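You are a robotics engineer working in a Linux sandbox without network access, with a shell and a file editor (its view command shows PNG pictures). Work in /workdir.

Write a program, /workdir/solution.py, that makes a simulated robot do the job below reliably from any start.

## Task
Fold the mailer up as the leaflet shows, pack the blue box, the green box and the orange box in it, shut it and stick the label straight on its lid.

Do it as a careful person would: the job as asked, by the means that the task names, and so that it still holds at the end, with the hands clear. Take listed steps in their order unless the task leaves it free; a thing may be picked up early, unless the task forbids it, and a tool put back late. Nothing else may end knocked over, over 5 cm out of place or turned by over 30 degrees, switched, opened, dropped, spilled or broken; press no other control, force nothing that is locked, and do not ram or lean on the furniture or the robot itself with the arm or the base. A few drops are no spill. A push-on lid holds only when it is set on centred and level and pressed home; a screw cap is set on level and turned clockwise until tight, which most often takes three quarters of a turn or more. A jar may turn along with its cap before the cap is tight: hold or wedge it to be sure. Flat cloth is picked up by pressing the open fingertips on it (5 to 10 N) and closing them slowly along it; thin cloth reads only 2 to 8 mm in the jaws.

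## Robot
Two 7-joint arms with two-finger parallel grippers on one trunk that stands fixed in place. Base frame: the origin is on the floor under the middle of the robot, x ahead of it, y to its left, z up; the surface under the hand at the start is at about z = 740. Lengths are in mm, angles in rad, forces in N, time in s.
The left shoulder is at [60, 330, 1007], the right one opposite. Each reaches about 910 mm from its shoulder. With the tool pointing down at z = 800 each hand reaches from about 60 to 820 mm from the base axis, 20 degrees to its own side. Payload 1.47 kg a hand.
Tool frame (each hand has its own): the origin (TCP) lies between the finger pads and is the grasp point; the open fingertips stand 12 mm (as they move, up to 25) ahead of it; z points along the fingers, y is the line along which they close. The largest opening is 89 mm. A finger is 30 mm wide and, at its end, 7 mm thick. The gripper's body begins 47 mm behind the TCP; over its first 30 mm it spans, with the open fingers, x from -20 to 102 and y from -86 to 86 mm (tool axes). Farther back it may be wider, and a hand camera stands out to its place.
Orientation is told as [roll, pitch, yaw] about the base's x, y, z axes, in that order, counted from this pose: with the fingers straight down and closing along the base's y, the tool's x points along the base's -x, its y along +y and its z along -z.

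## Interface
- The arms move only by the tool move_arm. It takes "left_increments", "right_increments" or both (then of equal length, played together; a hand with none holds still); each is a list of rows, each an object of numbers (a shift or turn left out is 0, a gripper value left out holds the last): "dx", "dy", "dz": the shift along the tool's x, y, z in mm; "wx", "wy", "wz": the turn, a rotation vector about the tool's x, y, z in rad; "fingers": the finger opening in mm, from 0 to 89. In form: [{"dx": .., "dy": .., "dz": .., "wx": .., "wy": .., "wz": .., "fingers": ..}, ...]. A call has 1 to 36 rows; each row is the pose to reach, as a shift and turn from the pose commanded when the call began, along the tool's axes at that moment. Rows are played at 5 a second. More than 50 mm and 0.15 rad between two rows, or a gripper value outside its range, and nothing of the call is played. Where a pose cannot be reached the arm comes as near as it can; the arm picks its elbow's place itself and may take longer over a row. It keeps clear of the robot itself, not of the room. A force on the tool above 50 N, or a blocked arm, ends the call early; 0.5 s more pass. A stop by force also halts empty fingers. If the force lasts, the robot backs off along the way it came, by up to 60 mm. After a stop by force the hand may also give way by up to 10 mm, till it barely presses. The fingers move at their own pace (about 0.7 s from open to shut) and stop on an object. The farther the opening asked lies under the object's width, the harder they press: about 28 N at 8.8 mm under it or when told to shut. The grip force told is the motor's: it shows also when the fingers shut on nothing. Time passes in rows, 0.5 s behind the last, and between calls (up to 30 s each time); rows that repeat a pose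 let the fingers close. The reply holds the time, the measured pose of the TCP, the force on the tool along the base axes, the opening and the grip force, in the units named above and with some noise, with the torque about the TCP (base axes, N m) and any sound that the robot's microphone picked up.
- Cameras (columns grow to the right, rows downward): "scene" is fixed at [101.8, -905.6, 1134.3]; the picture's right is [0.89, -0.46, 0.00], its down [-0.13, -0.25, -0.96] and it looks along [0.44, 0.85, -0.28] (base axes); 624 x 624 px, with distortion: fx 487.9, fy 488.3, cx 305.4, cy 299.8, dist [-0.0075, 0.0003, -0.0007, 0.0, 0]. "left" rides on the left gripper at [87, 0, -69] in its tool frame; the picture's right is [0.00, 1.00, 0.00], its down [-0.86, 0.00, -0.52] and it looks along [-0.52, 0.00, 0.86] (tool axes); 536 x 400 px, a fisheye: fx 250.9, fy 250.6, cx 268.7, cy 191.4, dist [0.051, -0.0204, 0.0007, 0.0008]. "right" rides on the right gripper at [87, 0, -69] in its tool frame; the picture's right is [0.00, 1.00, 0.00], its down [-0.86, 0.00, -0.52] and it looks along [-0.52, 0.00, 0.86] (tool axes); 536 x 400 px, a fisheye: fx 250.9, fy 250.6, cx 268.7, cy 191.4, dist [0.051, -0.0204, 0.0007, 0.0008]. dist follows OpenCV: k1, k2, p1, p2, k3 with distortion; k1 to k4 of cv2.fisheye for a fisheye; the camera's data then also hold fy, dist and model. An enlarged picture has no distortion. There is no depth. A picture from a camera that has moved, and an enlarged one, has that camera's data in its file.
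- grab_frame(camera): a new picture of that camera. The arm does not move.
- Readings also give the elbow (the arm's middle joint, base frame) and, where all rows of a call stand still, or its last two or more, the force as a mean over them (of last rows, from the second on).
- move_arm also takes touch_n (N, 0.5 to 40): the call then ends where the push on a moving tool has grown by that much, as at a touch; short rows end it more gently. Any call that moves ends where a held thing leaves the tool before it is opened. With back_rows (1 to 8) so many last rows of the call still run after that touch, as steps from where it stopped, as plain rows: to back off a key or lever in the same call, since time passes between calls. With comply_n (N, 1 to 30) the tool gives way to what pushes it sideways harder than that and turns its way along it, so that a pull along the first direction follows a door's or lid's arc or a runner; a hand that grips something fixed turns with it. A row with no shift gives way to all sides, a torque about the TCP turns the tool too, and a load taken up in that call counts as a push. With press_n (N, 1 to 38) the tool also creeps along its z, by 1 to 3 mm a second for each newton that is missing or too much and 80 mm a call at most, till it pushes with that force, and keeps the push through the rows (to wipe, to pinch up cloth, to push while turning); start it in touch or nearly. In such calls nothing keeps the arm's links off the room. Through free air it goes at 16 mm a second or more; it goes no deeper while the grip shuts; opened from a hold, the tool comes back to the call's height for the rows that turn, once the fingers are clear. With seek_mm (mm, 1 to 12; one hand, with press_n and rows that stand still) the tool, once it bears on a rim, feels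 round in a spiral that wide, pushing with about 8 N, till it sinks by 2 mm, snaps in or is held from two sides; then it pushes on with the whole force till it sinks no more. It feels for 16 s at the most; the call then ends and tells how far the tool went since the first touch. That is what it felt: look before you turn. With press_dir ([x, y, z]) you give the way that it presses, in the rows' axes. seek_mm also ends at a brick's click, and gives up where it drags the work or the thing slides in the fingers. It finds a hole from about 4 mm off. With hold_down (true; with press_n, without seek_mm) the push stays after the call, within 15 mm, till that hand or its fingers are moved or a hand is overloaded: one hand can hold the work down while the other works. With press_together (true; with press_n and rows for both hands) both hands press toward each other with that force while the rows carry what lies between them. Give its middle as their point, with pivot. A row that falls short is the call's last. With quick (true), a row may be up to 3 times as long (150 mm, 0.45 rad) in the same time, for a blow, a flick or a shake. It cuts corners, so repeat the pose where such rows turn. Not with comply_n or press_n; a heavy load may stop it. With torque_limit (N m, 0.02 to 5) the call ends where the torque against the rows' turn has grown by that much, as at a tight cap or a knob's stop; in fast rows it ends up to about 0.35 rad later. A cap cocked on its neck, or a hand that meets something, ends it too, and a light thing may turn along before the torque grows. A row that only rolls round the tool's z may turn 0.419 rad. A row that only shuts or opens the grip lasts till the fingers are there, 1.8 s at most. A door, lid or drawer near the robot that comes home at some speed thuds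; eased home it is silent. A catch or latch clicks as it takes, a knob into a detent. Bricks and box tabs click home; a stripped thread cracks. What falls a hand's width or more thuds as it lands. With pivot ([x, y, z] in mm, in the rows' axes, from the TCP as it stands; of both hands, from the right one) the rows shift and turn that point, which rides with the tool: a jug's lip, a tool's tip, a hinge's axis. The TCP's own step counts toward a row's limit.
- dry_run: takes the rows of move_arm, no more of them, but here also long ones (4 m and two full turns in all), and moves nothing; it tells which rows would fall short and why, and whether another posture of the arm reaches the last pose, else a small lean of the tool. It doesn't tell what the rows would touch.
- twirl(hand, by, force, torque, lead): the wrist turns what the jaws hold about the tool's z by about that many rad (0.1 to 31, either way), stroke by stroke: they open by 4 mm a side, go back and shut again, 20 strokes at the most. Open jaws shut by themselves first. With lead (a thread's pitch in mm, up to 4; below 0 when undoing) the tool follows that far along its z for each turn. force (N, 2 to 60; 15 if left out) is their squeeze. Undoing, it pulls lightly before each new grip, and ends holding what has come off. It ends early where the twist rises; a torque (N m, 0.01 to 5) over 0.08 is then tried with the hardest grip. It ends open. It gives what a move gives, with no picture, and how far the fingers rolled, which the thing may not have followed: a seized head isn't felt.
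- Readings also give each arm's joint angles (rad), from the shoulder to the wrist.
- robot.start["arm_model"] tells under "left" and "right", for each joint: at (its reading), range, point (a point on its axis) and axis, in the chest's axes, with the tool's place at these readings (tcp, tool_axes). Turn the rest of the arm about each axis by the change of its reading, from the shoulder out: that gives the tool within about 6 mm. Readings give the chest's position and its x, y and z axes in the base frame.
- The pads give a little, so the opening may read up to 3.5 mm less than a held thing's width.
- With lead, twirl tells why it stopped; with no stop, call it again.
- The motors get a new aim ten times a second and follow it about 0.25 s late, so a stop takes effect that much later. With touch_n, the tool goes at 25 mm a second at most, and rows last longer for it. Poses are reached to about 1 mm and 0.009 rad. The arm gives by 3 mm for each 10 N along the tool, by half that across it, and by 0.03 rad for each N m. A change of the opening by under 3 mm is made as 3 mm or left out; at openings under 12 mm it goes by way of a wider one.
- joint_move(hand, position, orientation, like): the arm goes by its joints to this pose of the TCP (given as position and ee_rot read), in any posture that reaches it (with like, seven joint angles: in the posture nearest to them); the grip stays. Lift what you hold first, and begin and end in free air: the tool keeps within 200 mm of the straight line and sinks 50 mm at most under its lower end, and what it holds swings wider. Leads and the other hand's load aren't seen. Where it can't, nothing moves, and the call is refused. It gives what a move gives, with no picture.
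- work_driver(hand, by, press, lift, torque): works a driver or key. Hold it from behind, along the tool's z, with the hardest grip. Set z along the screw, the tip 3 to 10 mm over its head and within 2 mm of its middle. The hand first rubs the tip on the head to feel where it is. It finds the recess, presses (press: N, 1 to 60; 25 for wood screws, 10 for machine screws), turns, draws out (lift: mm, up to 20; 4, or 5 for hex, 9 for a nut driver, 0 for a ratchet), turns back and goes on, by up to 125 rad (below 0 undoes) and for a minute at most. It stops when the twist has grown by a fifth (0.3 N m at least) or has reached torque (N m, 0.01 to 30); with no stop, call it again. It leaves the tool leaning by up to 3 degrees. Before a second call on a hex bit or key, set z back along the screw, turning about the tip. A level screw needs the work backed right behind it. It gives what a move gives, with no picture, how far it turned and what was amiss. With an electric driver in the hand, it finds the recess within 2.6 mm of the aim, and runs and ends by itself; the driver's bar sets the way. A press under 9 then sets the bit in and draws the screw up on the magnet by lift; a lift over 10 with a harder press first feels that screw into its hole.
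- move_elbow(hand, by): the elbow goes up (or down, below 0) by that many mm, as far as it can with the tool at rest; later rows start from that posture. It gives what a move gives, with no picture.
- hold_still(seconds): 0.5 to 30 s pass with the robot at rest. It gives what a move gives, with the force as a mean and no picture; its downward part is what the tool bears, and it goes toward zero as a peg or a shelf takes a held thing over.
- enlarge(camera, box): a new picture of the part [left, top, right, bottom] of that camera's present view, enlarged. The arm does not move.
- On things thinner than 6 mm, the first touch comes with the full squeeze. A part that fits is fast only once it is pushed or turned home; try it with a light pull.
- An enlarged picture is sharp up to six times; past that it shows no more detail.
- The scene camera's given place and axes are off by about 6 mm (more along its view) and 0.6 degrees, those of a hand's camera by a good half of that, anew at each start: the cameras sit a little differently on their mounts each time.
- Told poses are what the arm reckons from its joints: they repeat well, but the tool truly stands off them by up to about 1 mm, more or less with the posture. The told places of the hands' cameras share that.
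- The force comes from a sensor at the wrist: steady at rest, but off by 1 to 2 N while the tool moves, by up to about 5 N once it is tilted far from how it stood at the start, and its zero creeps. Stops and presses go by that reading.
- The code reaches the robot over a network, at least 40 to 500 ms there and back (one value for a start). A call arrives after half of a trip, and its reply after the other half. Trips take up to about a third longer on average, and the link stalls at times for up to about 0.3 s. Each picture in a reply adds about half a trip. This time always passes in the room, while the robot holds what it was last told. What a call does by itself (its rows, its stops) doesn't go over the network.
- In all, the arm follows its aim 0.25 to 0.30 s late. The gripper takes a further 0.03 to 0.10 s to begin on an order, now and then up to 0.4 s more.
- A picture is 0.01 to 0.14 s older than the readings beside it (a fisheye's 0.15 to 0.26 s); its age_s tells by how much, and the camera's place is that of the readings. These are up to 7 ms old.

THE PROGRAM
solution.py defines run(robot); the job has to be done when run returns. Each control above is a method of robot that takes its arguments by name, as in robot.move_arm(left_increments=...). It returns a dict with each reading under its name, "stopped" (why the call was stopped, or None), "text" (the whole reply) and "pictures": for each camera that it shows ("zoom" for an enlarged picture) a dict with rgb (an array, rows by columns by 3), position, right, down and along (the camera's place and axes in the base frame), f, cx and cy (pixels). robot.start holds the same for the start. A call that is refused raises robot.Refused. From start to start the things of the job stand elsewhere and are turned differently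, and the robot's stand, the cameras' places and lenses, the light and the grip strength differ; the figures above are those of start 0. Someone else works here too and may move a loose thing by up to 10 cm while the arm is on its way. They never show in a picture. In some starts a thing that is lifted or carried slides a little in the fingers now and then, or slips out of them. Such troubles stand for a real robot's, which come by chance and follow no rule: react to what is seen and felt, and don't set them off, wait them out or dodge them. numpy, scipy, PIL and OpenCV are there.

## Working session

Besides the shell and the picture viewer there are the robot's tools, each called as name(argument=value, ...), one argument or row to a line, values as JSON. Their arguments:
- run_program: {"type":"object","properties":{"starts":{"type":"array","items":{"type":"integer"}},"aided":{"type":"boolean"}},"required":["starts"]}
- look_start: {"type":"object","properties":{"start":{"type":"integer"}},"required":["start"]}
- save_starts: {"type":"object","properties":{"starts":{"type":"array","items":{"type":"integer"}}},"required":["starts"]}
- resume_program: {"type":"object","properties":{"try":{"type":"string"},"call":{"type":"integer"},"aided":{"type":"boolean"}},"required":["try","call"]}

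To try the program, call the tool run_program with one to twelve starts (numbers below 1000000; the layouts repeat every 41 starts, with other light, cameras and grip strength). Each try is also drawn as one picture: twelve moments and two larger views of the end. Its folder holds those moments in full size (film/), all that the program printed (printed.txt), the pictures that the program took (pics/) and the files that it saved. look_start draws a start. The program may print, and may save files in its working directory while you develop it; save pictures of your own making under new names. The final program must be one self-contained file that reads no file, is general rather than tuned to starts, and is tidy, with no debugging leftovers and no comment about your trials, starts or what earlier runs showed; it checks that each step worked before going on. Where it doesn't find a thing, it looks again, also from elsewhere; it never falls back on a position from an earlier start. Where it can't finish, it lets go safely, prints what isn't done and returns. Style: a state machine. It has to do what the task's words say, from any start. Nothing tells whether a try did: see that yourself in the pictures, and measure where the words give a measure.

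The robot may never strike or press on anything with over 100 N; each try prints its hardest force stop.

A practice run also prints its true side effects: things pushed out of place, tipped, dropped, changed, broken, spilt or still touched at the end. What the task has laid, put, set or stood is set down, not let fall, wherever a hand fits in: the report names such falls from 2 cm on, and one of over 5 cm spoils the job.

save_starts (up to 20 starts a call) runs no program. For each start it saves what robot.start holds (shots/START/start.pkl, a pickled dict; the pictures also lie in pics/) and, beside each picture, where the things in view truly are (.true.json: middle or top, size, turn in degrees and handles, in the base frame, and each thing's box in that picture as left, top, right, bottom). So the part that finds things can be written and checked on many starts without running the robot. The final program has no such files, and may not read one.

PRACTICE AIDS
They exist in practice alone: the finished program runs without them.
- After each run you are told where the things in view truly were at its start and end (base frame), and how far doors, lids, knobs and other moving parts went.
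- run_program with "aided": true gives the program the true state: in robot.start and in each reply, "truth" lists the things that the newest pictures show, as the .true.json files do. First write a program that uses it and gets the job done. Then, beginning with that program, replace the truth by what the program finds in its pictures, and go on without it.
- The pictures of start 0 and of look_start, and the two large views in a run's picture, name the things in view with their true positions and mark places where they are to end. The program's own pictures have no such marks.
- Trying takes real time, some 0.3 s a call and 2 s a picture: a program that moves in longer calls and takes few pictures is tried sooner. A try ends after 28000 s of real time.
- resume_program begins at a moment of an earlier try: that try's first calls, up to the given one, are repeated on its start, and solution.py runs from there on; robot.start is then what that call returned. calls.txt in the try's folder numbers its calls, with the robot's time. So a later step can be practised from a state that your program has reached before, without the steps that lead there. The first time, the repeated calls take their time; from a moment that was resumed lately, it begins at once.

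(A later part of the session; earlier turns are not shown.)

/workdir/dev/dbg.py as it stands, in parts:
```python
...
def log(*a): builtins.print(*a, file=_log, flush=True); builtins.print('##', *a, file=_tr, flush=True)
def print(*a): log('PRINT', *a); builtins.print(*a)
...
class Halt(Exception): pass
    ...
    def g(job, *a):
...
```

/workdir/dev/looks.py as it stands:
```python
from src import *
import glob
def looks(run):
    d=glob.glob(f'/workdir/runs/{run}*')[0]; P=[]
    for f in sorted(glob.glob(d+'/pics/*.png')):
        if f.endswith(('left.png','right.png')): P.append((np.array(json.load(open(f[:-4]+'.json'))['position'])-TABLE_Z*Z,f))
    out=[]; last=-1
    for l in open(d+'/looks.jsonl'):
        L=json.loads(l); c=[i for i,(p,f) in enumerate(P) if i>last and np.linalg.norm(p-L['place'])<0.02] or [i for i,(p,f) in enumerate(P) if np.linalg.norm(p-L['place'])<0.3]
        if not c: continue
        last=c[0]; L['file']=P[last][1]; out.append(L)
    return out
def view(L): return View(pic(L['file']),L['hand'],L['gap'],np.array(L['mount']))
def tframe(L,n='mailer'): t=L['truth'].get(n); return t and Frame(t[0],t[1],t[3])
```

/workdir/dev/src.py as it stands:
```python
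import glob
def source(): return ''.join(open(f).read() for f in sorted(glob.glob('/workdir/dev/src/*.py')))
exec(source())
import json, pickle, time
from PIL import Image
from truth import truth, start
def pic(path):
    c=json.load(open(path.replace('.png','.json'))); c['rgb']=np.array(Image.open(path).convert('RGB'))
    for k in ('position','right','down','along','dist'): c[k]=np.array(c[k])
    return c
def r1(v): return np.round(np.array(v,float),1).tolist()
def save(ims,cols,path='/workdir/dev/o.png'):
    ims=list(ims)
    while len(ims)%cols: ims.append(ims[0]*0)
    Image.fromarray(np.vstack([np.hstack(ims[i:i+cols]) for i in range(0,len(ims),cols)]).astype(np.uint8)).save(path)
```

```bash
cd /workdir; cat > dev/odd.sh <<'E'
#!/bin/bash
# odd.sh RUN : only the unusual lines of each log
for d in $(ls -d /workdir/runs/$1_* | sort -V); do echo "== ${d##*/}"; grep -E "^  |PRINT|Traceback|Error|END" $d/log.txt | grep -v "'back':" | cut -c1-${2:-170}; done
E
chmod +x dev/odd.sh; dev/odd.sh 066
```

```text
== 066_start0
PRINT Trying to make room: the fingers have missed the green box.
  NOTE #351 move_arm seat_tab:1494 ['heard: click']
  NOTE #382 move_arm seat_tab:1494 ['heard: click']
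  held right seen [-2.2, -1.4] 0.6 true [-1.4, -1.1, 58.4] -0.5 grip [-0.9, 0.5, -0.0] [1, 1, 0]
END t1370 #631 {'blue': [46, 3, 11, -89], 'green': [-46, 4, 11, -90], 'orange': [-1, 2, 11, 90], 'label': [21, -1, 72, -1]}
== 066_start1
  look #110 True 0.95 243 [2.4, -1.0, 0.5]  
  look #134 True 0.67 143 [2.1, 2.2, -0.1]  
  look #298 True 0.77 203 [1.8, 2.0, 0.1]  
  NOTE #328 move_arm seat_tab:1494 ['heard: click']
  NOTE #359 move_arm roll_side:1482 ['heard: click']
PRINT Trying to lock the left side: the left tab has not clicked home.
PRINT Trying to lock the left side: the left tab has not clicked home.
PRINT Trying to lock the left side: the left tab has not clicked home.
  look #506 True 0.78 291 [1.6, 2.3, -0.1]  
PRINT Trying to lock the left side: the left tab has not clicked home.
PRINT Not done: lock the left side, slide the tray out, pack the blue box, pack the green box, pack the orange box, fold in the tuck flap, fold in the right wing, fold in
END t1145 #554 {'blue': [-287, 185, 8, -89], 'green': [-217, 184, 8, 91], 'orange': [-219, 295, 8, 91], 'label': [525, 46, 60, 21]}
== 066_start2
  look #112 True 0.89 215 [-0.7, -3.4, -0.6]  
  look #119 True 0.78 147 [0.8, -4.7, 0.4]  
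  NOTE #228 move_arm look:1105 ["left hand out of reach, approached as far as the arm can: row 7 (row 7: the arm would meet the robot's body; short by 9.0 mm and 0.0 rad)
  NOTE #347 move_arm seat_tab:1494 ['heard: click']
  NOTE #379 move_arm seat_tab:1494 ['heard: click']
  held right seen [-1.8, 0.6] 1.8 true [-1.1, 0.3, 56.7] 0.9 grip [0.0, 1.0, -0.0] [-1, 0, 0]
END t1436 #624 {'blue': [45, 2, 11, 92], 'green': [-46, 0, 11, -91], 'orange': [-2, 1, 11, -90], 'label': [20, -1, 72, -1]}
== 066_start3
PRINT Trying to make room: the fingers have missed the orange box.
  look #135 True 0.77 146 [-2.5, -0.4, -1.2]  
  NOTE #163 move_arm fold:1363 ['left hand out of reach, approached as far as the arm can: row 5 (row 5: the arm is stretched; short by 4.0 mm and 0.0 rad)']
PRINT Trying to fold the front wall and the tuck flap: the left hand cannot reach.
  NOTE #169 move_arm release:1217 ['left hand out of reach, approached as far as the arm can: row 1 (row 1: the arm is stretched; short by 31.0 mm and 0.0 rad)']
  NOTE #380 move_arm seat_tab:1494 ['heard: click']
  NOTE #411 move_arm seat_tab:1494 ['heard: click']
  look #522 True 0.78 361 [0.3, 2.7, -0.2]  
  REFUSED #625 joint_move it found no way there; nothing moved
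  held right seen [1.5, -1.2] 1.2 true [0.7, -1.5, 58.0] 0.3 grip [0.0, 1.0, -0.0] [1, 0, 0]
END t1362 #659 {'blue': [52, -1, 11, 90], 'green': [-52, 1, 11, 90], 'orange': [-1, 0, 11, -90], 'label': [19, 0, 72, -1]}
== 066_start5
  look #112 True 0.73 100 [-2.5, -3.4, -0.7]  
  NOTE #141 move_arm fold:1363 ['left hand out of reach, approached as far as the arm can: row 5 (row 5: the arm is stretched; short by 8.0 mm and 0.0 rad)']
PRINT Trying to fold the front wall and the tuck flap: the left hand cannot reach.
  NOTE #147 move_arm release:1217 ['left hand out of reach, approached as far as the arm can: row 1 (row 1: the arm is stretched; short by 31.0 mm and 0.0 rad)']
  NOTE #168 move_arm fold:1363 ['left hand out of reach, approached as far as the arm can: row 5 (row 5: the arm is stretched; short by 6.0 mm and 0.0 rad)']
PRINT Trying to fold the front wall and the tuck flap: the left hand cannot reach.
  NOTE #174 move_arm release:1217 ['left hand out of reach, approached as far as the arm can: row 1 (row 1: the arm is stretched; short by 31.0 mm and 0.0 rad)']
  NOTE #385 move_arm seat_tab:1494 ['heard: click']
  NOTE #416 move_arm seat_tab:1494 ['heard: click']
  held right seen [-0.8, 2.0] 0.2 true [-0.6, 1.5, 57.0] -0.8 grip [0.0, 1.0, -0.0] [-1, 0, 0]
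PRINT Not done: the label does not lie straight in its place.
END t1678 #660 {'blue': [45, 2, 11, 92], 'green': [-47, 1, 11, 90], 'orange': [-1, 2, 11, -89], 'label': [19, -1, 72, -1]}
== 066_start6
  look #122 True 0.77 150 [1.8, -3.7, 0.8]  
  NOTE #340 move_arm seat_tab:1494 ['heard: click']
  NOTE #371 move_arm seat_tab:1494 ['heard: click']
  held right seen [0.7, -1.7] 0.3 true [0.9, -1.1, 57.5] -0.5 grip [0.7, 0.7, -0.0] [-1, 1, 0]
END t1306 #615 {'blue': [49, 2, 11, 93], 'green': [-50, 1, 11, -92], 'orange': [-2, 2, 11, 88], 'label': [20, -1, 72, -1]}
== 066_start7
  look #115 True 0.74 125 [0.8, -2.6, -0.6]  
  NOTE #334 move_arm seat_tab:1494 ['heard: click']
  REFUSED #351 joint_move it found no way there; nothing moved
PRINT Trying to lock the left side: the fingers have missed the side wall.
  NOTE #403 move_arm seat_tab:1498 ['heard: click']
  held right seen [0.3, -1.2] 0.3 true [0.6, -1.6, 57.5] -0.0 grip [0.0, 1.0, -0.0] [-1, 0, 0]
END t1415 #644 {'blue': [50, 3, 11, -88], 'green': [-49, 1, 11, 88], 'orange': [0, 2, 11, -92], 'label': [21, 1, 72, -2]}
== 066_start8
  look #161 True 0.89 223 [0.1, -2.8, 0.3]  
  look #231 True 0.88 238 [-0.2, -2.7, 0.3]  
  look #252 True 0.92 308 [-0.1, -2.9, 0.0]  
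  NOTE #327 move_arm seat_tab:1494 ['heard: click']
  NOTE #368 move_arm seat_tab:1494 ['heard: click']
  look #501 True 0.86 248 [-1.1, 2.4, -0.6]  
  REFUSED #578 joint_move it found no way there; nothing moved
  REFUSED #579 joint_move it found no way there; nothing moved
  REFUSED #580 joint_move it found no way there; nothing moved
  REFUSED #581 joint_move it found no way there; nothing moved
  REFUSED #582 joint_move it found no way there; nothing moved
  REFUSED #583 joint_move it found no way there; nothing moved
  NOTE #584 move_arm stick_label:1625 ['right hand out of reach, approached as far as the arm can: row 4 (row 4: joint 3, 5 at its end (1 is at the shoulder); short by 20
PRINT Trying to stick the label on: the right hand cannot reach.
  REFUSED #588 joint_move it found no way there; nothing moved
  REFUSED #589 joint_move it found no way there; nothing moved
  REFUSED #590 joint_move it found no way there; nothing moved
  REFUSED #591 joint_move it found no way there; nothing moved
  REFUSED #592 joint_move it found no way there; nothing moved
  REFUSED #593 joint_move it found no way there; nothing moved
  NOTE #649 move_arm look:1105 ['right hand out of reach, approached as far as the arm can: row 3 (row 3: the arm is stretched; short by 11.0 mm and 0.0 rad)']
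PRINT Trying to stick the label on: the label does not show.
  NOTE #723 move_arm look:1105 ['right hand out of reach, approached as far as the arm can: row 3 (row 3: the arm is stretched; short by 13.0 mm and 0.0 rad)']
PRINT Trying to stick the label on: the right hand cannot reach.
  NOTE #783 move_arm look:1105 ['right hand out of reach, approached as far as the arm can: row 3 (row 3: the arm is stretched; short by 13.0 mm and 0.0 rad)']
PRINT Trying to stick the label on: the right hand cannot reach.
PRINT Not done: stick the label on, inspect the label.
END t1742 #786 {'blue': [48, 1, 11, -89], 'green': [-48, 2, 11, 87], 'orange': [-1, 1, 11, 90], 'label': [-7, 128, 0, 69]}
== 066_start9
  NOTE #346 move_arm seat_tab:1494 ['heard: click']
PRINT Trying to lock the left side: the fingers have missed the side wall.
  NOTE #403 move_arm roll_side:1482 ['heard: click']
PRINT Trying to lock the left side: the left tab has not clicked home.
PRINT Trying to lock the left side: the left tab has not clicked home.
PRINT Trying to lock the left side: the left tab has not clicked home.
PRINT Not done: lock the left side, slide the tray out, pack the blue box, pack the green box, pack the orange box, fold in the tuck flap, fold in the right wing, fold in
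END t1233 #546 {'blue': [-207, 309, 8, 90], 'green': [-259, 188, 8, -90], 'orange': [-188, 209, 8, 90], 'label': [521, 190, 60, -35]}
== 066_start10
  NOTE #315 move_arm seat_tab:1494 ['heard: click']
  NOTE #346 move_arm seat_tab:1494 ['heard: click']
PRINT Trying to pack the blue box: the fingers have missed the blue box.
  look #476 True 0.80 358 [1.5, 2.8, 0.2]  
  look #529 True 0.91 243 [2.0, 3.0, -0.3]  
  held right seen [1.5, -4.1] 2.4 true [0.1, -2.3, 57.7] 1.5 grip [0.4, 0.9, -0.0] [-1, 0, 0]
END t1284 #612 {'blue': [51, -2, 11, 91], 'green': [-52, 0, 11, 90], 'orange': [-1, -2, 11, 89], 'label': [20, 2, 72, -1]}
== 066_start21
PRINT Trying to make room: the orange box has slipped from the fingers.
  NOTE #347 move_arm seat_tab:1494 ['heard: click']
  NOTE #381 move_arm seat_tab:1494 ['heard: click']
  held right seen [1.9, -1.2] 1.0 true [1.1, -1.4, 58.2] -0.1 grip [-0.9, 0.5, -0.0] [1, 1, 0]
END t1300 #625 {'blue': [49, 2, 11, 93], 'green': [-47, 3, 11, 88], 'orange': [-1, 0, 11, -91], 'label': [19, -1, 72, -1]}
== 066_start24
  look #121 True 0.75 138 [1.5, -2.9, 1.1]  
  NOTE #334 move_arm seat_tab:1494 ['heard: click']
  NOTE #368 move_arm seat_tab:1494 ['heard: click']
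  agree 0.43 of 1154
  agree -0.92 of 1528
  agree -0.37 of 129
  agree -0.92 of 931
  agree -0.98 of 45
  agree -0.87 of 307
  agree -0.75 of 3
PRINT Trying to shut the lid: the fold has not taken.
  look #573 True 0.54 57 [-4.0, -53.2, -2.2]  
  agree -0.94 of 1385
  agree -0.98 of 43
  agree -0.97 of 926
  agree -0.98 of 41
  agree -0.94 of 312
  agree -0.75 of 3
PRINT Trying to shut the lid: the fold has not taken.
  look #609 False 0.56 29 [-1.2, 0.7, -0.6]  
  look #614 True 0.52 69 [-21.0, -22.2, -22.9]  
  agree -0.94 of 1397
  agree -0.98 of 54
  look #641 True 0.64 139 [96.8, -16.9, -16.2]  
  held right seen [1.2, -0.6] 0.6 true [1.5, -0.9, 57.3] -0.5 grip [0.7, 0.7, -0.0] [-1, 1, 0]
  look #687 True 0.57 51 [-25.6, -21.4, -26.7]  
PRINT Not done: the label does not lie straight in its place.
END t1594 #706 {'blue': [51, 0, 11, -89], 'green': [-54, 0, 11, 89], 'orange': [-1, 0, 11, -91], 'label': [19, 11, 102, -2]}
```

View /workdir/runs/066_start0/film.png

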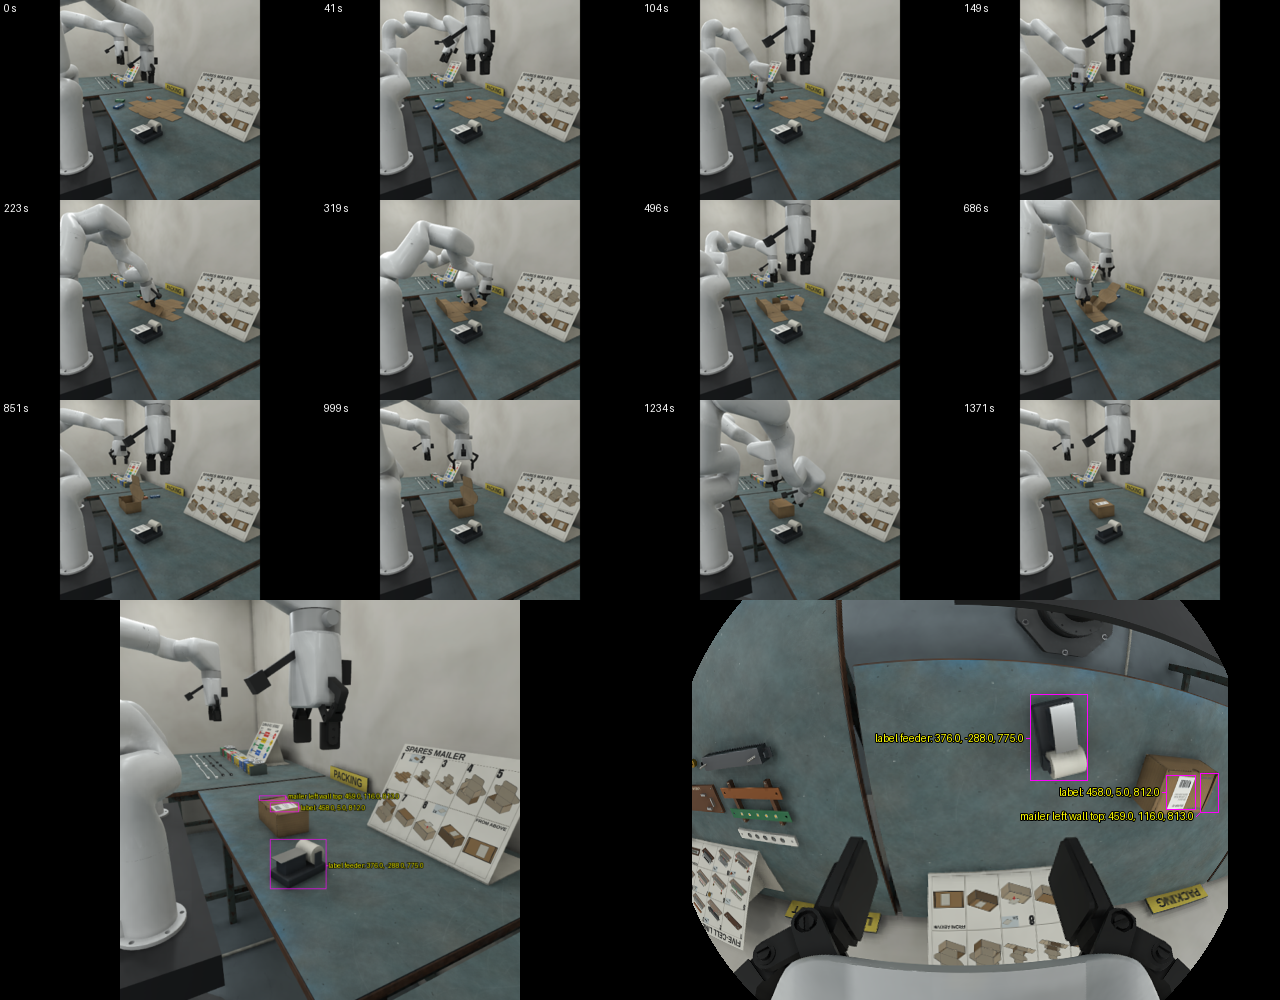

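```bash
cd /workdir/runs && for s in 0 3 10 21; do echo == $s; grep -B7 -m1 "PRINT Trying to \(make\|pack\)" 066_start$s/trace.txt | cut -c1-110,150-260; done; for s in 7 9; do echo == $s; grep -B9 -m1 "missed the side" 066_start$s/trace.txt | cut -c1-200; done
```

```text
== 0
#46 t98 j carry:1294 l* p[398.8, 333.3, 319.7] F[0, 0, 0] g45.1/0 r p[340.5, -449.2, 339.9] F[0, 0, 0] g88.9/0
#47 t100 m carry:1294 l* p[398.2, 332.9, 135.7] F[0, 0, 0] g88.4/0 r p[340.4, -449.3, 339.9] F[0, 0, 0] g88.9/
#48 t101 m view:1099 l* p[398.2, 332.9, 135.7] F[0, 0, 0] g88.4/0 r p[340.4, -449.3, 339.9] F[0, 0, 0] g88.9/0
#50 t103 m carry:1305 l* p[396.2, 333.9, 70.7] F[0, -1, 0] g56.3/0 r p[340.2, -449.4, 339.9] F[0, 0, 0] g88.9/
#51 t104 m carry:1306 l* p[396.6, 334.5, 30.4] F[0, 0, 0] g56.3/0 r p[340.4, -449.3, 339.9] F[0, 0, 0] g88.9/0
#52 t106 m carry:1307 l* p[396.5, 334.5, 30.2] F[0, 0, 0] g36.3/0 r p[340.4, -449.3, 339.9] F[0, 0, 0] g88.9/0
## make room #44-52 t106 F1  [548, 49, -75]
## PRINT Trying to make room: the fingers have missed the green box.
== 3
#48 t99 j carry:1294 l* p[401.7, 318.6, 319.7] F[0, 0, 0] g49.1/0 r p[340.4, -449.7, 340.1] F[0, 0, 0] g88.7/0
#49 t101 m carry:1294 l* p[401.8, 318.0, 135.3] F[0, 0, 0] g88.7/0 r p[340.4, -449.8, 340.2] F[0, 0, 0] g88.7/
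#50 t102 m view:1099 l* p[401.6, 317.9, 135.1] F[0, 0, 0] g88.7/0 r p[340.4, -449.7, 340.1] F[0, 0, 0] g88.7/0
#52 t103 m carry:1305 l* p[397.5, 315.0, 70.4] F[0, 0, 0] g54.0/0 r p[340.4, -449.7, 340.1] F[0, 0, 0] g88.7/0
#53 t104 m carry:1306 l* p[398.0, 315.3, 30.5] F[0, 0, 0] g54.0/0 r p[340.4, -449.7, 340.1] F[0, 0, 0] g88.7/0
#54 t106 m carry:1307 l* p[397.9, 315.3, 30.6] F[0, 0, 0] g34.0/0 r p[340.4, -449.7, 340.1] F[0, 0, 0] g88.7/0
## make room #46-54 t106 F0  [378, -86, -112]
## PRINT Trying to make room: the fingers have missed the orange box.
== 10
#378 t793 j carry:1294 l* p[-420.7, 213.0, 320.1] F[0, 0, 0] g88.7/0 r p[479.2, -121.7, 339.8] F[-1, 0, 0] g88
#379 t795 m carry:1294 l* p[-421.2, 212.6, 134.8] F[0, 0, 1] g88.7/0 r p[479.3, -121.7, 339.8] F[0, 0, 0] g88.
#380 t796 m view:1099 l* p[-421.2, 212.7, 134.8] F[0, 0, 0] g88.7/0 r p[479.3, -121.6, 339.8] F[0, 0, 0] g88.7
#382 t797 m carry:1305 l* p[-423.9, 212.7, 71.7] F[0, 0, 1] g58.0/0 r p[479.3, -121.7, 339.9] F[0, 0, 0] g88.7
#383 t799 m carry:1306 l* p[-423.6, 212.6, 31.2] F[0, 0, 0] g58.0/0 r p[479.3, -121.7, 339.8] F[0, 0, 0] g88.7
#384 t800 m carry:1307 l* p[-423.7, 212.7, 31.3] F[0, 0, 0] g38.1/0 r p[479.3, -121.6, 339.8] F[0, 0, 0] g88.7
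## pack the blue box #371-385 t800 F1 lbe=90 lfe=90 liw=91 low=90 lwt=88 [462, 30, -90]
## PRINT Trying to pack the blue box: the fingers have missed the blue box.
== 21
#65 t130 m carry:1305 l* p[288.6, 177.9, 70.0] F[0, 0, 0] g54.0/0 r p[340.4, -450.4, 340.0] F[0, 0, 0] g88.8/0
#66 t131 m carry:1306 l* p[288.3, 177.7, 29.7] F[0, 0, 0] g54.0/0 r p[340.4, -450.5, 340.1] F[0, 0, 0] g88.8/0
#67 t133 m carry:1307 l* p[288.4, 177.8, 29.7] F[0, 0, 0] g37.6/9 r p[340.4, -450.4, 340.1] F[0, 0, 0] g88.8/0
#68 t134 m carry:1312 l* p[288.8, 177.7, 60.0] F[0, 0, 0] g37.6/9 r p[340.4, -450.4, 340.1] F[0, 0, 0] g88.8/0
#69 t136 m carry:1312 l* p[370.2, 200.9, 60.5] F[-1, 0, 0] g34.5/0 r p[340.3, -450.4, 340.1] F[0, 0, 0] g88.8/d thing left the tool; the commanded pose is now the measured one
#70 t141 m carry:1312 l* p[714.9, 299.8, 60.4] F[0, 0, 0] g34.5/0 r* p[340.4, -450.4, 340.1] F[0, 0, 0] g88.8/
## make room #59-70 t141 F1  [416, -112, -47]
## PRINT Trying to make room: the orange box has slipped from the fingers.
== 7
#357 t782 j roll_side:1475 l* p[-269.4, 12.5, 320.4] F[-1, 1, -1] g88.8/0 r p[90.0, 5.5, 65.2] F[1, -1, 5] g9.7/28
#358 t784 m roll_side:1475 l* p[-269.4, 13.4, 47.2] F[-1, 1, 0] g0.0/23 r p[90.0, 5.5, 65.2] F[1, -1, 6] g9.7/28
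#359 t785 m roll_side:1477 l p[-269.3, 13.3, 47.4] F[-1, 1, 0] g0.0/23 r* p[101.3, 5.9, 64.5] F[-1, -1, 4] g9.7/28
#360 t787 m roll_side:1478 l* p[-242.8, 13.0, 45.6] F[-1, 1, 0] g0.0/23 r p[101.3, 5.9, 64.5] F[0, -1, 4] g9.7/28
#361 t789 m roll_side:1479 l p[-243.5, 13.0, 45.6] F[-1, 1, -1] g0.0/22 r* p[89.9, 5.8, 65.2] F[1, -1, 7] g9.7/28
#362 t795 m roll_side:1480 l* p[-42.7, 0.7, 108.7] F[0, 1, 1] g0.0/23 r p[89.3, 5.8, 65.1] F[1, -1, 8] g9.7/28
#363 t801 m roll_side:1482 l* p[-87.8, 5.9, 53.3] F[2, 1, 12] g17.7/20 r p[89.1, 5.8, 65.1] F[0, -1, 7] g9.7/28
#364 t802 m pinch:1206 l* p[-88.1, 5.9, 53.3] F[1, 1, 12] g17.2/18 r p[89.1, 5.8, 65.1] F[0, -1, 7] g9.7/28
## lock the left side #340-365 t802 F12 lbe=89 lfe=89 liw=95 low=89 lwt=76 rbe=90 rfe=90 riw=96 row=90 rwt=84 [407, 125, -91]
## PRINT Trying to lock the left side: the fingers have missed the side wall.
== 9
#368 t855 j roll_side:1475 l* p[-268.6, 12.4, 320.0] F[1, 0, -1] g88.8/0 r p[89.8, 5.6, 66.4] F[1, -1, 4] g9.7/22
#369 t858 m roll_side:1475 l* p[-269.4, 11.5, 47.4] F[1, 0, 0] g0.0/16 r p[89.7, 5.6, 66.4] F[1, -1, 4] g9.7/22
#370 t860 m roll_side:1477 l p[-269.6, 11.6, 47.7] F[0, 0, 0] g0.0/16 r* p[101.8, 5.8, 65.5] F[-1, -1, 4] g9.7/22
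#371 t861 m roll_side:1478 l* p[-244.0, 11.7, 45.5] F[0, 0, 0] g0.0/16 r p[101.9, 5.9, 65.5] F[-1, 0, 3] g9.7/22
#372 t863 m roll_side:1479 l p[-244.3, 11.8, 45.7] F[0, 0, -1] g0.0/16 r* p[89.6, 5.8, 66.4] F[2, -2, 8] g9.7/22
#373 t870 m roll_side:1480 l* p[-43.1, 0.4, 109.5] F[1, 0, 1] g0.0/16 r p[89.2, 6.0, 66.4] F[1, -1, 8] g9.7/22
#374 t876 m roll_side:1482 l* p[-89.0, 5.0, 52.1] F[1, -1, 8] g17.6/18 r p[88.2, 6.2, 66.3] F[-1, -1, 6] g9.7/21
#375 t877 m pinch:1206 l* p[-89.3, 5.0, 52.1] F[0, -1, 8] g16.5/16 r p[88.2, 6.2, 66.3] F[0, -1, 6] g9.7/22
## lock the left side #352-376 t877 F9 lbe=89 lfe=90 liw=98 low=90 lwt=74 rbe=89 rfe=89 riw=91 row=90 rwt=89 [408, 97, -89]
## PRINT Trying to lock the left side: the fingers have missed the side wall.
```

```bash
cd /workdir/dev && cat > t21.py <<'E'
from looks import *
for run in sorted(glob.glob('/workdir/runs/066_*')):
    last={}
    for l in open(run+'/looks.jsonl'):
        L=json.loads(l)
        for k in ('blue box','green box','orange box','mailer','label'):
            t=L['truth'].get(k)
            if t:
                if k in last and np.hypot(*(np.array(t[:2])-last[k][1][:2]))>4 and not (k=='mailer' and np.hypot(*(np.array(t[:2])-last[k][1][:2]))<9):
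                    far=np.hypot(*(np.array(t[:2])-last[k][1][:2]))
                    if far<110: print(run[-7:],k,last[k][0],L['n'],L['by'],[int(v) for v in last[k][1]],[int(v) for v in t])
                last[k]=(L['n'],t)
E
python t21.py | cut -c1-170
```

```text
_start0 orange box 35 49 ['clear', 'carry', 'view'] [633, 289, 748, -100] [598, 319, 748, 180]
_start0 green box 49 59 ['clear', 'carry', 'view'] [393, 336, 748, 143] [329, 387, 748, 144]
_start0 label 602 622 ['inspect', 'locate', 'look', 'view'] [465, 7, 893, -91] [458, 5, 812, -91]
_start1 green box 35 49 ['clear', 'carry', 'view'] [568, 275, 748, 18] [597, 300, 748, 0]
start10 mailer 362 376 ['pack', 'locate', 'look', 'view'] [409, 118, 741, -90] [462, 30, 741, -90]
start10 blue box 381 393 ['pack', 'locate', 'look', 'view'] [676, 451, 748, 0] [727, 534, 748, 3]
start10 blue box 442 457 ['fold_tuck', 'hold_side', 'locate', 'look', 'view'] [459, -16, 751, 1] [459, -21, 751, 1]
_start2 label 595 615 ['inspect', 'locate', 'look', 'view'] [459, 11, 882, -90] [456, 8, 812, -92]
start21 orange box 64 78 ['clear', 'carry', 'view'] [285, 176, 748, 37] [314, 183, 748, 47]
start21 mailer 398 412 ['pack', 'locate', 'look', 'view'] [411, 92, 741, -90] [460, 30, 741, -90]
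start21 orange box 596 616 ['inspect', 'locate', 'look', 'view'] [460, 31, 751, 180] [456, 30, 751, 179]
start21 label 596 616 ['inspect', 'locate', 'look', 'view'] [466, 8, 893, -90] [455, 10, 812, -91]
start24 mailer 384 398 ['pack', 'locate', 'look', 'view'] [408, 90, 741, -90] [459, 30, 741, -90]
start24 blue box 443 458 ['fold_tuck', 'hold_side', 'locate', 'look', 'view'] [459, -15, 751, -180] [459, -20, 751, -180]
start24 green box 443 458 ['fold_tuck', 'hold_side', 'locate', 'look', 'view'] [460, 77, 751, -1] [460, 82, 751, -1]
start24 blue box 614 637 ['shut', 'verify', 'look', 'view'] [460, -22, 751, -179] [468, -13, 751, 178]
start24 green box 614 637 ['shut', 'verify', 'look', 'view'] [460, 81, 751, -1] [474, 92, 751, -4]
start24 orange box 614 637 ['shut', 'verify', 'look', 'view'] [461, 29, 751, -180] [471, 39, 751, 177]
start24 mailer 614 637 ['shut', 'verify', 'look', 'view'] [460, 29, 741, -90] [470, 38, 741, -93]
start24 label 665 687 ['inspect', 'locate', 'look', 'view'] [472, 17, 886, -94] [481, 18, 842, -95]
_start3 blue box 37 51 ['clear', 'carry', 'view'] [590, 234, 748, -171] [599, 301, 748, 0]
_start3 orange box 51 61 ['clear', 'carry', 'view'] [395, 314, 748, 23] [462, 252, 748, 28]
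_start3 mailer 429 443 ['pack', 'locate', 'look', 'view'] [413, 91, 741, -91] [459, 31, 741, -90]
_start3 green box 488 503 ['fold_tuck', 'hold_side', 'locate', 'look', 'view'] [460, 77, 751, -1] [460, 83, 751, 0]
_start5 mailer 432 446 ['pack', 'locate', 'look', 'view'] [417, 93, 741, -90] [459, 29, 741, -90]
_start5 label 631 651 ['inspect', 'locate', 'look', 'view'] [462, 10, 882, -91] [457, 9, 812, -91]
_start6 green box 50 64 ['clear', 'carry', 'view'] [502, 334, 748, 44] [601, 361, 748, -180]
_start6 mailer 387 401 ['pack', 'locate', 'look', 'view'] [402, 93, 741, -89] [459, 30, 741, -90]
_start6 blue box 446 461 ['fold_tuck', 'hold_side', 'locate', 'look', 'view'] [461, -14, 751, -1] [461, -19, 751, 3]
_start7 blue box 34 48 ['clear', 'carry', 'view'] [561, 340, 748, 50] [640, 390, 748, 180]
_start7 mailer 115 126 ['fold_ends', 'locate', 'look', 'view'] [430, 51, 742, 165] [410, 127, 742, -90]
_start7 mailer 417 431 ['pack', 'locate', 'look', 'view'] [407, 122, 741, -92] [460, 30, 741, -90]
_start8 mailer 382 396 ['pack', 'locate', 'look', 'view'] [419, 96, 741, -91] [459, 30, 741, -90]
_start8 blue box 441 456 ['fold_tuck', 'hold_side', 'locate', 'look', 'view'] [460, -14, 751, 180] [461, -18, 751, -178]
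_start8 label 603 608 ['stick_label', 'seek_label', 'look', 'view'] [474, -483, 986, -1] [422, -403, 974, -61]
_start8 label 613 618 ['stick_label', 'seek_label', 'look', 'view'] [542, -446, 986, -1] [488, -367, 973, -61]
_start8 label 623 628 ['stick_label', 'seek_label', 'look', 'view'] [342, -446, 985, -1] [288, -367, 974, -61]
_start8 label 633 637 ['stick_label', 'seek_label', 'look', 'view'] [545, -244, 983, 0] [491, -169, 974, -60]
_start8 label 642 646 ['stick_label', 'seek_label', 'look', 'view'] [345, -244, 983, 0] [290, -167, 974, -60]
_start8 label 651 655 ['stick_label', 'seek_label', 'look', 'view'] [537, -50, 983, 0] [490, 32, 974, -61]
_start8 label 659 663 ['stick_label', 'seek_label', 'look', 'view'] [345, -46, 985, 0] [290, 31, 975, -61]
_start8 label 677 682 ['stick_label', 'seek_label', 'look', 'view'] [476, -484, 985, -1] [421, -403, 974, -61]
_start8 label 687 692 ['stick_label', 'seek_label', 'look', 'view'] [544, -447, 985, 1] [487, -367, 974, -61]
_start8 label 697 702 ['stick_label', 'seek_label', 'look', 'view'] [344, -446, 984, -1] [287, -364, 974, -61]
_start8 label 707 711 ['stick_label', 'seek_label', 'look', 'view'] [542, -244, 984, 0] [490, -167, 974, -60]
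_start8 label 716 720 ['stick_label', 'seek_label', 'look', 'view'] [343, -244, 984, 0] [290, -166, 974, -60]
_start8 label 737 742 ['stick_label', 'seek_label', 'look', 'view'] [475, -483, 985, 0] [422, -403, 975, -60]
_start8 label 747 752 ['stick_label', 'seek_label', 'look', 'view'] [541, -445, 985, 0] [489, -366, 974, -60]
_start8 label 757 762 ['stick_label', 'seek_label', 'look', 'view'] [344, -445, 985, 0] [289, -366, 974, -60]
_start8 label 767 771 ['stick_label', 'seek_label', 'look', 'view'] [544, -244, 984, 0] [490, -167, 974, -61]
_start8 label 776 780 ['stick_label', 'seek_label', 'look', 'view'] [344, -245, 984, 0] [290, -167, 974, -60]
_start9 orange box 44 58 ['clear', 'carry', 'view'] [618, 203, 748, 63] [619, 280, 748, 0]
_start9 green box 58 72 ['clear', 'carry', 'view'] [515, 335, 748, 142] [598, 351, 748, 180]
```

```bash
cd /workdir/runs && for s in 0 2 5 6 8 21 24 1; do echo == $s; grep -E "roll_side:1482|pinch:1206|seat_tab" 066_start$s/trace.txt | grep -A4 "roll_side:1482" | grep -v NOTE| python -c "
import sys,re
for l in sys.stdin:
    m=re.search(r'(\w+:\d+).*?([lr])\* p(\[.*?\]) F(\[.*?\]) g(\S+)(.*)',l)
    if m: print(m.group(1)[:5],m.group(2),m.group(3),m.group(4),m.group(5),'CLICK' if 'click' in l else '',end=' | ')
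    else: print()
" | cut -c1-300 | head -2; echo; done; grep -h "lock the" 066_start*/log.txt | grep -v PRINT | grep -o "F[0-9]* .*" | cut -c1-150 | head -40
```

```text
== 0
roll_ r [90.6, 5.6, 52.5] [1, -1, 9] 9.2/28  | pinch r [90.6, 5.6, 52.4] [1, -1, 8] 9.2/28  | seat_ r [90.6, 5.4, 52.6] [0, 0, 0] 14.3/0  | seat_ r [89.5, 5.8, 45.5] [2, -1, 10] 14.3/0  | seat_ r [89.3, 5.8, 45.3] [3, -2, 13] 14.3/0  | 
roll_ l [-91.4, 5.0, 52.0] [-6, -3, 11] 9.7/24  | pinch l [-91.4, 5.0, 51.9] [-7, -4, 12] 9.7/24  | seat_ l [-91.5, 4.6, 51.9] [0, 0, -1] 14.3/0  | seat_ l [-89.3, 4.9, 44.1] [0, -2, 8] 14.3/0 CLICK | 

== 2
roll_ r [90.5, 5.2, 50.8] [1, -1, 6] 9.1/14  | pinch r [90.5, 5.2, 50.8] [1, -1, 6] 9.1/14  | seat_ r [90.5, 5.0, 50.7] [-1, 0, -1] 13.7/1  | seat_ r [88.8, 4.8, 46.2] [1, -1, 6] 13.7/0  | seat_ r [88.6, 4.8, 45.9] [3, -3, 9] 13.7/1  | 
roll_ l [-91.7, 5.5, 51.9] [-6, -3, 12] 9.1/20  | pinch l [-91.7, 5.6, 51.8] [-6, -2, 11] 9.1/21  | seat_ l [-91.7, 5.8, 51.6] [0, 0, 0] 14.4/0  | seat_ l [-89.2, 4.8, 44.2] [-1, -1, 10] 14.9/1 CLICK | 

== 5
roll_ r [89.9, 5.1, 51.3] [1, -1, 8] 9.1/27  | pinch r [89.9, 5.1, 51.3] [2, -1, 9] 9.1/28  | seat_ r [89.9, 4.9, 51.4] [0, 0, 0] 14.3/0  | seat_ r [89.3, 5.1, 45.9] [4, -2, 12] 14.3/0  | seat_ r [89.0, 5.1, 45.7] [5, -3, 15] 14.3/0  | 
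roll_ l [-90.4, 4.7, 52.3] [-4, -3, 13] 9.1/18  | pinch l [-90.3, 4.8, 52.2] [-4, -2, 12] 9.1/18  | seat_ l [-90.5, 4.6, 52.2] [-1, 1, 2] 13.5/0  | seat_ l [-89.5, 4.1, 44.3] [-1, -1, 10] 13.5/0 CLICK | 

== 6
roll_ r [90.4, 5.2, 51.5] [2, -1, 7] 9.1/21  | pinch r [90.4, 5.2, 51.5] [2, -1, 7] 9.1/21  | seat_ r [90.5, 5.1, 51.6] [0, 0, -1] 14.4/0  | seat_ r [89.7, 4.7, 45.2] [4, -2, 9] 14.4/0  | seat_ r [89.4, 4.7, 44.9] [5, -3, 12] 14.4/0  | 
roll_ l [-90.9, 4.5, 52.2] [-4, -2, 11] 9.1/19  | pinch l [-90.8, 4.5, 52.1] [-3, -2, 10] 9.1/19  | seat_ l [-90.9, 4.2, 52.1] [0, 0, 0] 13.2/0  | seat_ l [-89.2, 4.9, 44.2] [0, -1, 8] 13.2/0 CLICK | 

== 8
roll_ r [88.8, 5.7, 51.7] [1, -2, 10] 9.6/18  | pinch r [88.8, 5.7, 51.7] [1, -2, 10] 9.6/18  | seat_ r [88.9, 5.6, 51.8] [0, 0, 0] 13.5/0  | seat_ r [88.4, 5.6, 44.6] [1, -1, 9] 13.5/0 CLICK | 
roll_ l [-90.8, 4.2, 51.9] [-2, -3, 8] 9.1/26  | pinch l [-90.8, 4.2, 51.9] [-1, -2, 7] 9.1/26  | seat_ l [-90.7, 3.8, 52.0] [1, 0, 0] 14.3/0  | seat_ l [-89.2, 4.4, 45.6] [-2, -1, 10] 14.3/0  | seat_ l [-88.9, 4.4, 45.4] [-2, -3, 13] 14.3/0  | 

== 21
roll_ r [90.1, 5.6, 50.9] [2, -1, 10] 9.6/28  | pinch r [90.1, 5.7, 50.9] [2, -1, 9] 9.6/28  | seat_ r [90.1, 5.5, 51.0] [0, 0, 1] 14.4/0  | seat_ r [89.1, 5.9, 44.6] [2, -1, 9] 14.4/0 CLICK | 
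roll_ l [-90.3, 4.9, 51.6] [-4, -2, 11] 9.2/23  | pinch l [-90.2, 4.9, 51.5] [-3, -2, 10] 9.2/22  | seat_ l [-90.3, 4.6, 51.5] [0, 0, 0] 14.4/0  | seat_ l [-88.7, 5.0, 43.9] [0, -1, 7] 14.4/0 CLICK | 

== 24
roll_ r [90.0, 5.5, 51.3] [1, -3, 8] 9.5/20  | pinch r [90.0, 5.5, 51.3] [1, -2, 8] 9.5/20  | seat_ r [90.0, 5.3, 51.4] [0, -1, 0] 14.4/0  | seat_ r [89.0, 5.2, 44.4] [0, -3, 7] 14.4/0 CLICK | 
roll_ l [-87.5, 4.7, 52.2] [2, -1, 10] 20.1/20  | pinch l [-91.4, 4.8, 51.3] [-6, -2, 12] 9.1/20  | seat_ l [-91.5, 4.6, 51.4] [0, 0, 0] 14.4/0  | seat_ l [-89.8, 4.9, 44.2] [0, -1, 9] 14.4/0 CLICK | 

== 1
roll_ r [90.3, 5.5, 51.7] [1, -1, 8] 9.6/25  | pinch r [90.3, 5.6, 51.6] [1, -1, 8] 9.6/24  | seat_ r [90.3, 5.4, 51.7] [0, 0, 0] 14.5/0  | seat_ r [89.3, 5.2, 44.7] [1, -1, 8] 14.5/0 CLICK | 
roll_ l [-90.8, 5.2, 50.9] [-3, -2, 9] 9.6/24 CLICK | pinch l [-90.8, 5.2, 50.8] [-2, -1, 8] 9.6/24  | seat_ l [-89.8, 5.3, 51.6] [0, 0, 0] 13.6/0  | seat_ l [-88.6, 4.8, 44.6] [-1, -3, 7] 13.6/0  | seat_ l [-88.3, 4.8, 44.2] [-2, -3, 10] 13.6/1  | 

F27 lbe=90 lfe=89 rbe=89 rfe=89 riw=94 row=90 rwt=86 [411, 133, -89]
F18 lfe=90 liw=88 low=90 lwt=91 rfe=90 riw=95 row=90 rwt=85 [412, 132, -89]
F17 lbe=91 lfe=89 rbe=89 rfe=89 riw=90 row=90 rwt=90 [407, 92, -91]
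F27 lbe=90 lfe=90 liw=85 low=90 lwt=94 rbe=90 rfe=90 riw=91 row=90 rwt=90 [407, 91, -91]
F26 lbe=90 lfe=90 liw=85 low=90 lwt=94 rbe=90 rfe=90 riw=92 row=90 rwt=88 [407, 89, -91]
F30 lbe=90 lfe=90 liw=85 low=90 lwt=94 rbe=90 rfe=90 riw=93 row=90 rwt=88 [408, 87, -91]
F26 lbe=90 lfe=90 liw=85 low=90 lwt=94 rbe=90 rfe=90 riw=93 row=90 rwt=87 [409, 86, -91]
F25 lbe=90 lfe=89 rbe=89 rfe=89 riw=95 row=90 rwt=84 [407, 119, -90]
F15 lfe=90 liw=90 low=90 lwt=89 rfe=90 riw=96 row=90 rwt=83 [409, 118, -90]
F27 lbe=91 lfe=88 rbe=89 rfe=89 riw=96 row=90 rwt=83 [402, 186, -89]
F17 lfe=90 liw=90 low=90 lwt=90 rfe=90 riw=98 row=90 rwt=82 [403, 185, -89]
F18 lbe=91 lfe=87 rbe=90 rfe=90 riw=90 row=90 rwt=90 [410, 93, -89]
F17 lfe=90 liw=88 low=90 lwt=92 rfe=89 riw=90 row=90 rwt=89 [411, 92, -90]
F16 lbe=90 lfe=88 rbe=89 rfe=89 riw=90 row=90 rwt=90 [405, 90, -89]
F15 lfe=90 liw=89 low=90 lwt=90 rfe=89 riw=91 row=90 rwt=88 [407, 89, -89]
F29 lbe=90 lfe=87 rbe=89 rfe=89 riw=92 row=90 rwt=88 [412, 91, -91]
F20 lfe=90 liw=87 low=90 lwt=92 rfe=89 riw=92 row=90 rwt=87 [413, 91, -91]
F28 lbe=91 lfe=88 rbe=89 rfe=89 riw=98 row=90 rwt=82 [417, 92, -90]
F17 lfe=90 liw=89 low=90 lwt=90 rfe=90 riw=99 row=90 rwt=80 [417, 93, -90]
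F27 lbe=90 lfe=89 rbe=89 rfe=89 riw=95 row=90 rwt=84 [402, 93, -89]
F15 lfe=90 liw=90 low=90 lwt=90 rfe=90 riw=96 row=90 rwt=83 [402, 93, -89]
F28 lbe=91 lfe=88 rbe=90 rfe=89 riw=95 row=90 rwt=85 [406, 124, -91]
F12 lbe=89 lfe=89 liw=95 low=89 lwt=76 rbe=90 rfe=90 riw=96 row=90 rwt=84 [407, 125, -91]
F24 lfe=90 liw=87 low=90 lwt=92 rfe=90 riw=97 row=90 rwt=82 [407, 122, -92]
F18 lbe=90 lfe=90 rbe=89 rfe=89 riw=90 row=90 rwt=90 [418, 94, -91]
F24 lfe=90 liw=88 low=90 lwt=92 rfe=89 riw=91 row=90 rwt=89 [419, 96, -91]
F27 lbe=91 lfe=88 rbe=89 rfe=89 riw=90 row=90 rwt=89 [408, 95, -89]
F9 lbe=89 lfe=90 liw=98 low=90 lwt=74 rbe=89 rfe=89 riw=91 row=90 rwt=89 [408, 97, -89]
F27 lbe=90 lfe=90 liw=85 low=90 lwt=94 rbe=90 rfe=90 riw=92 row=90 rwt=88 [408, 95, -89]
F27 lbe=90 lfe=90 liw=85 low=90 lwt=94 rbe=90 rfe=90 riw=93 row=90 rwt=88 [409, 94, -89]
F28 lbe=90 lfe=90 liw=86 low=90 lwt=94 rbe=90 rfe=90 riw=94 row=90 rwt=86 [410, 92, -90]
```

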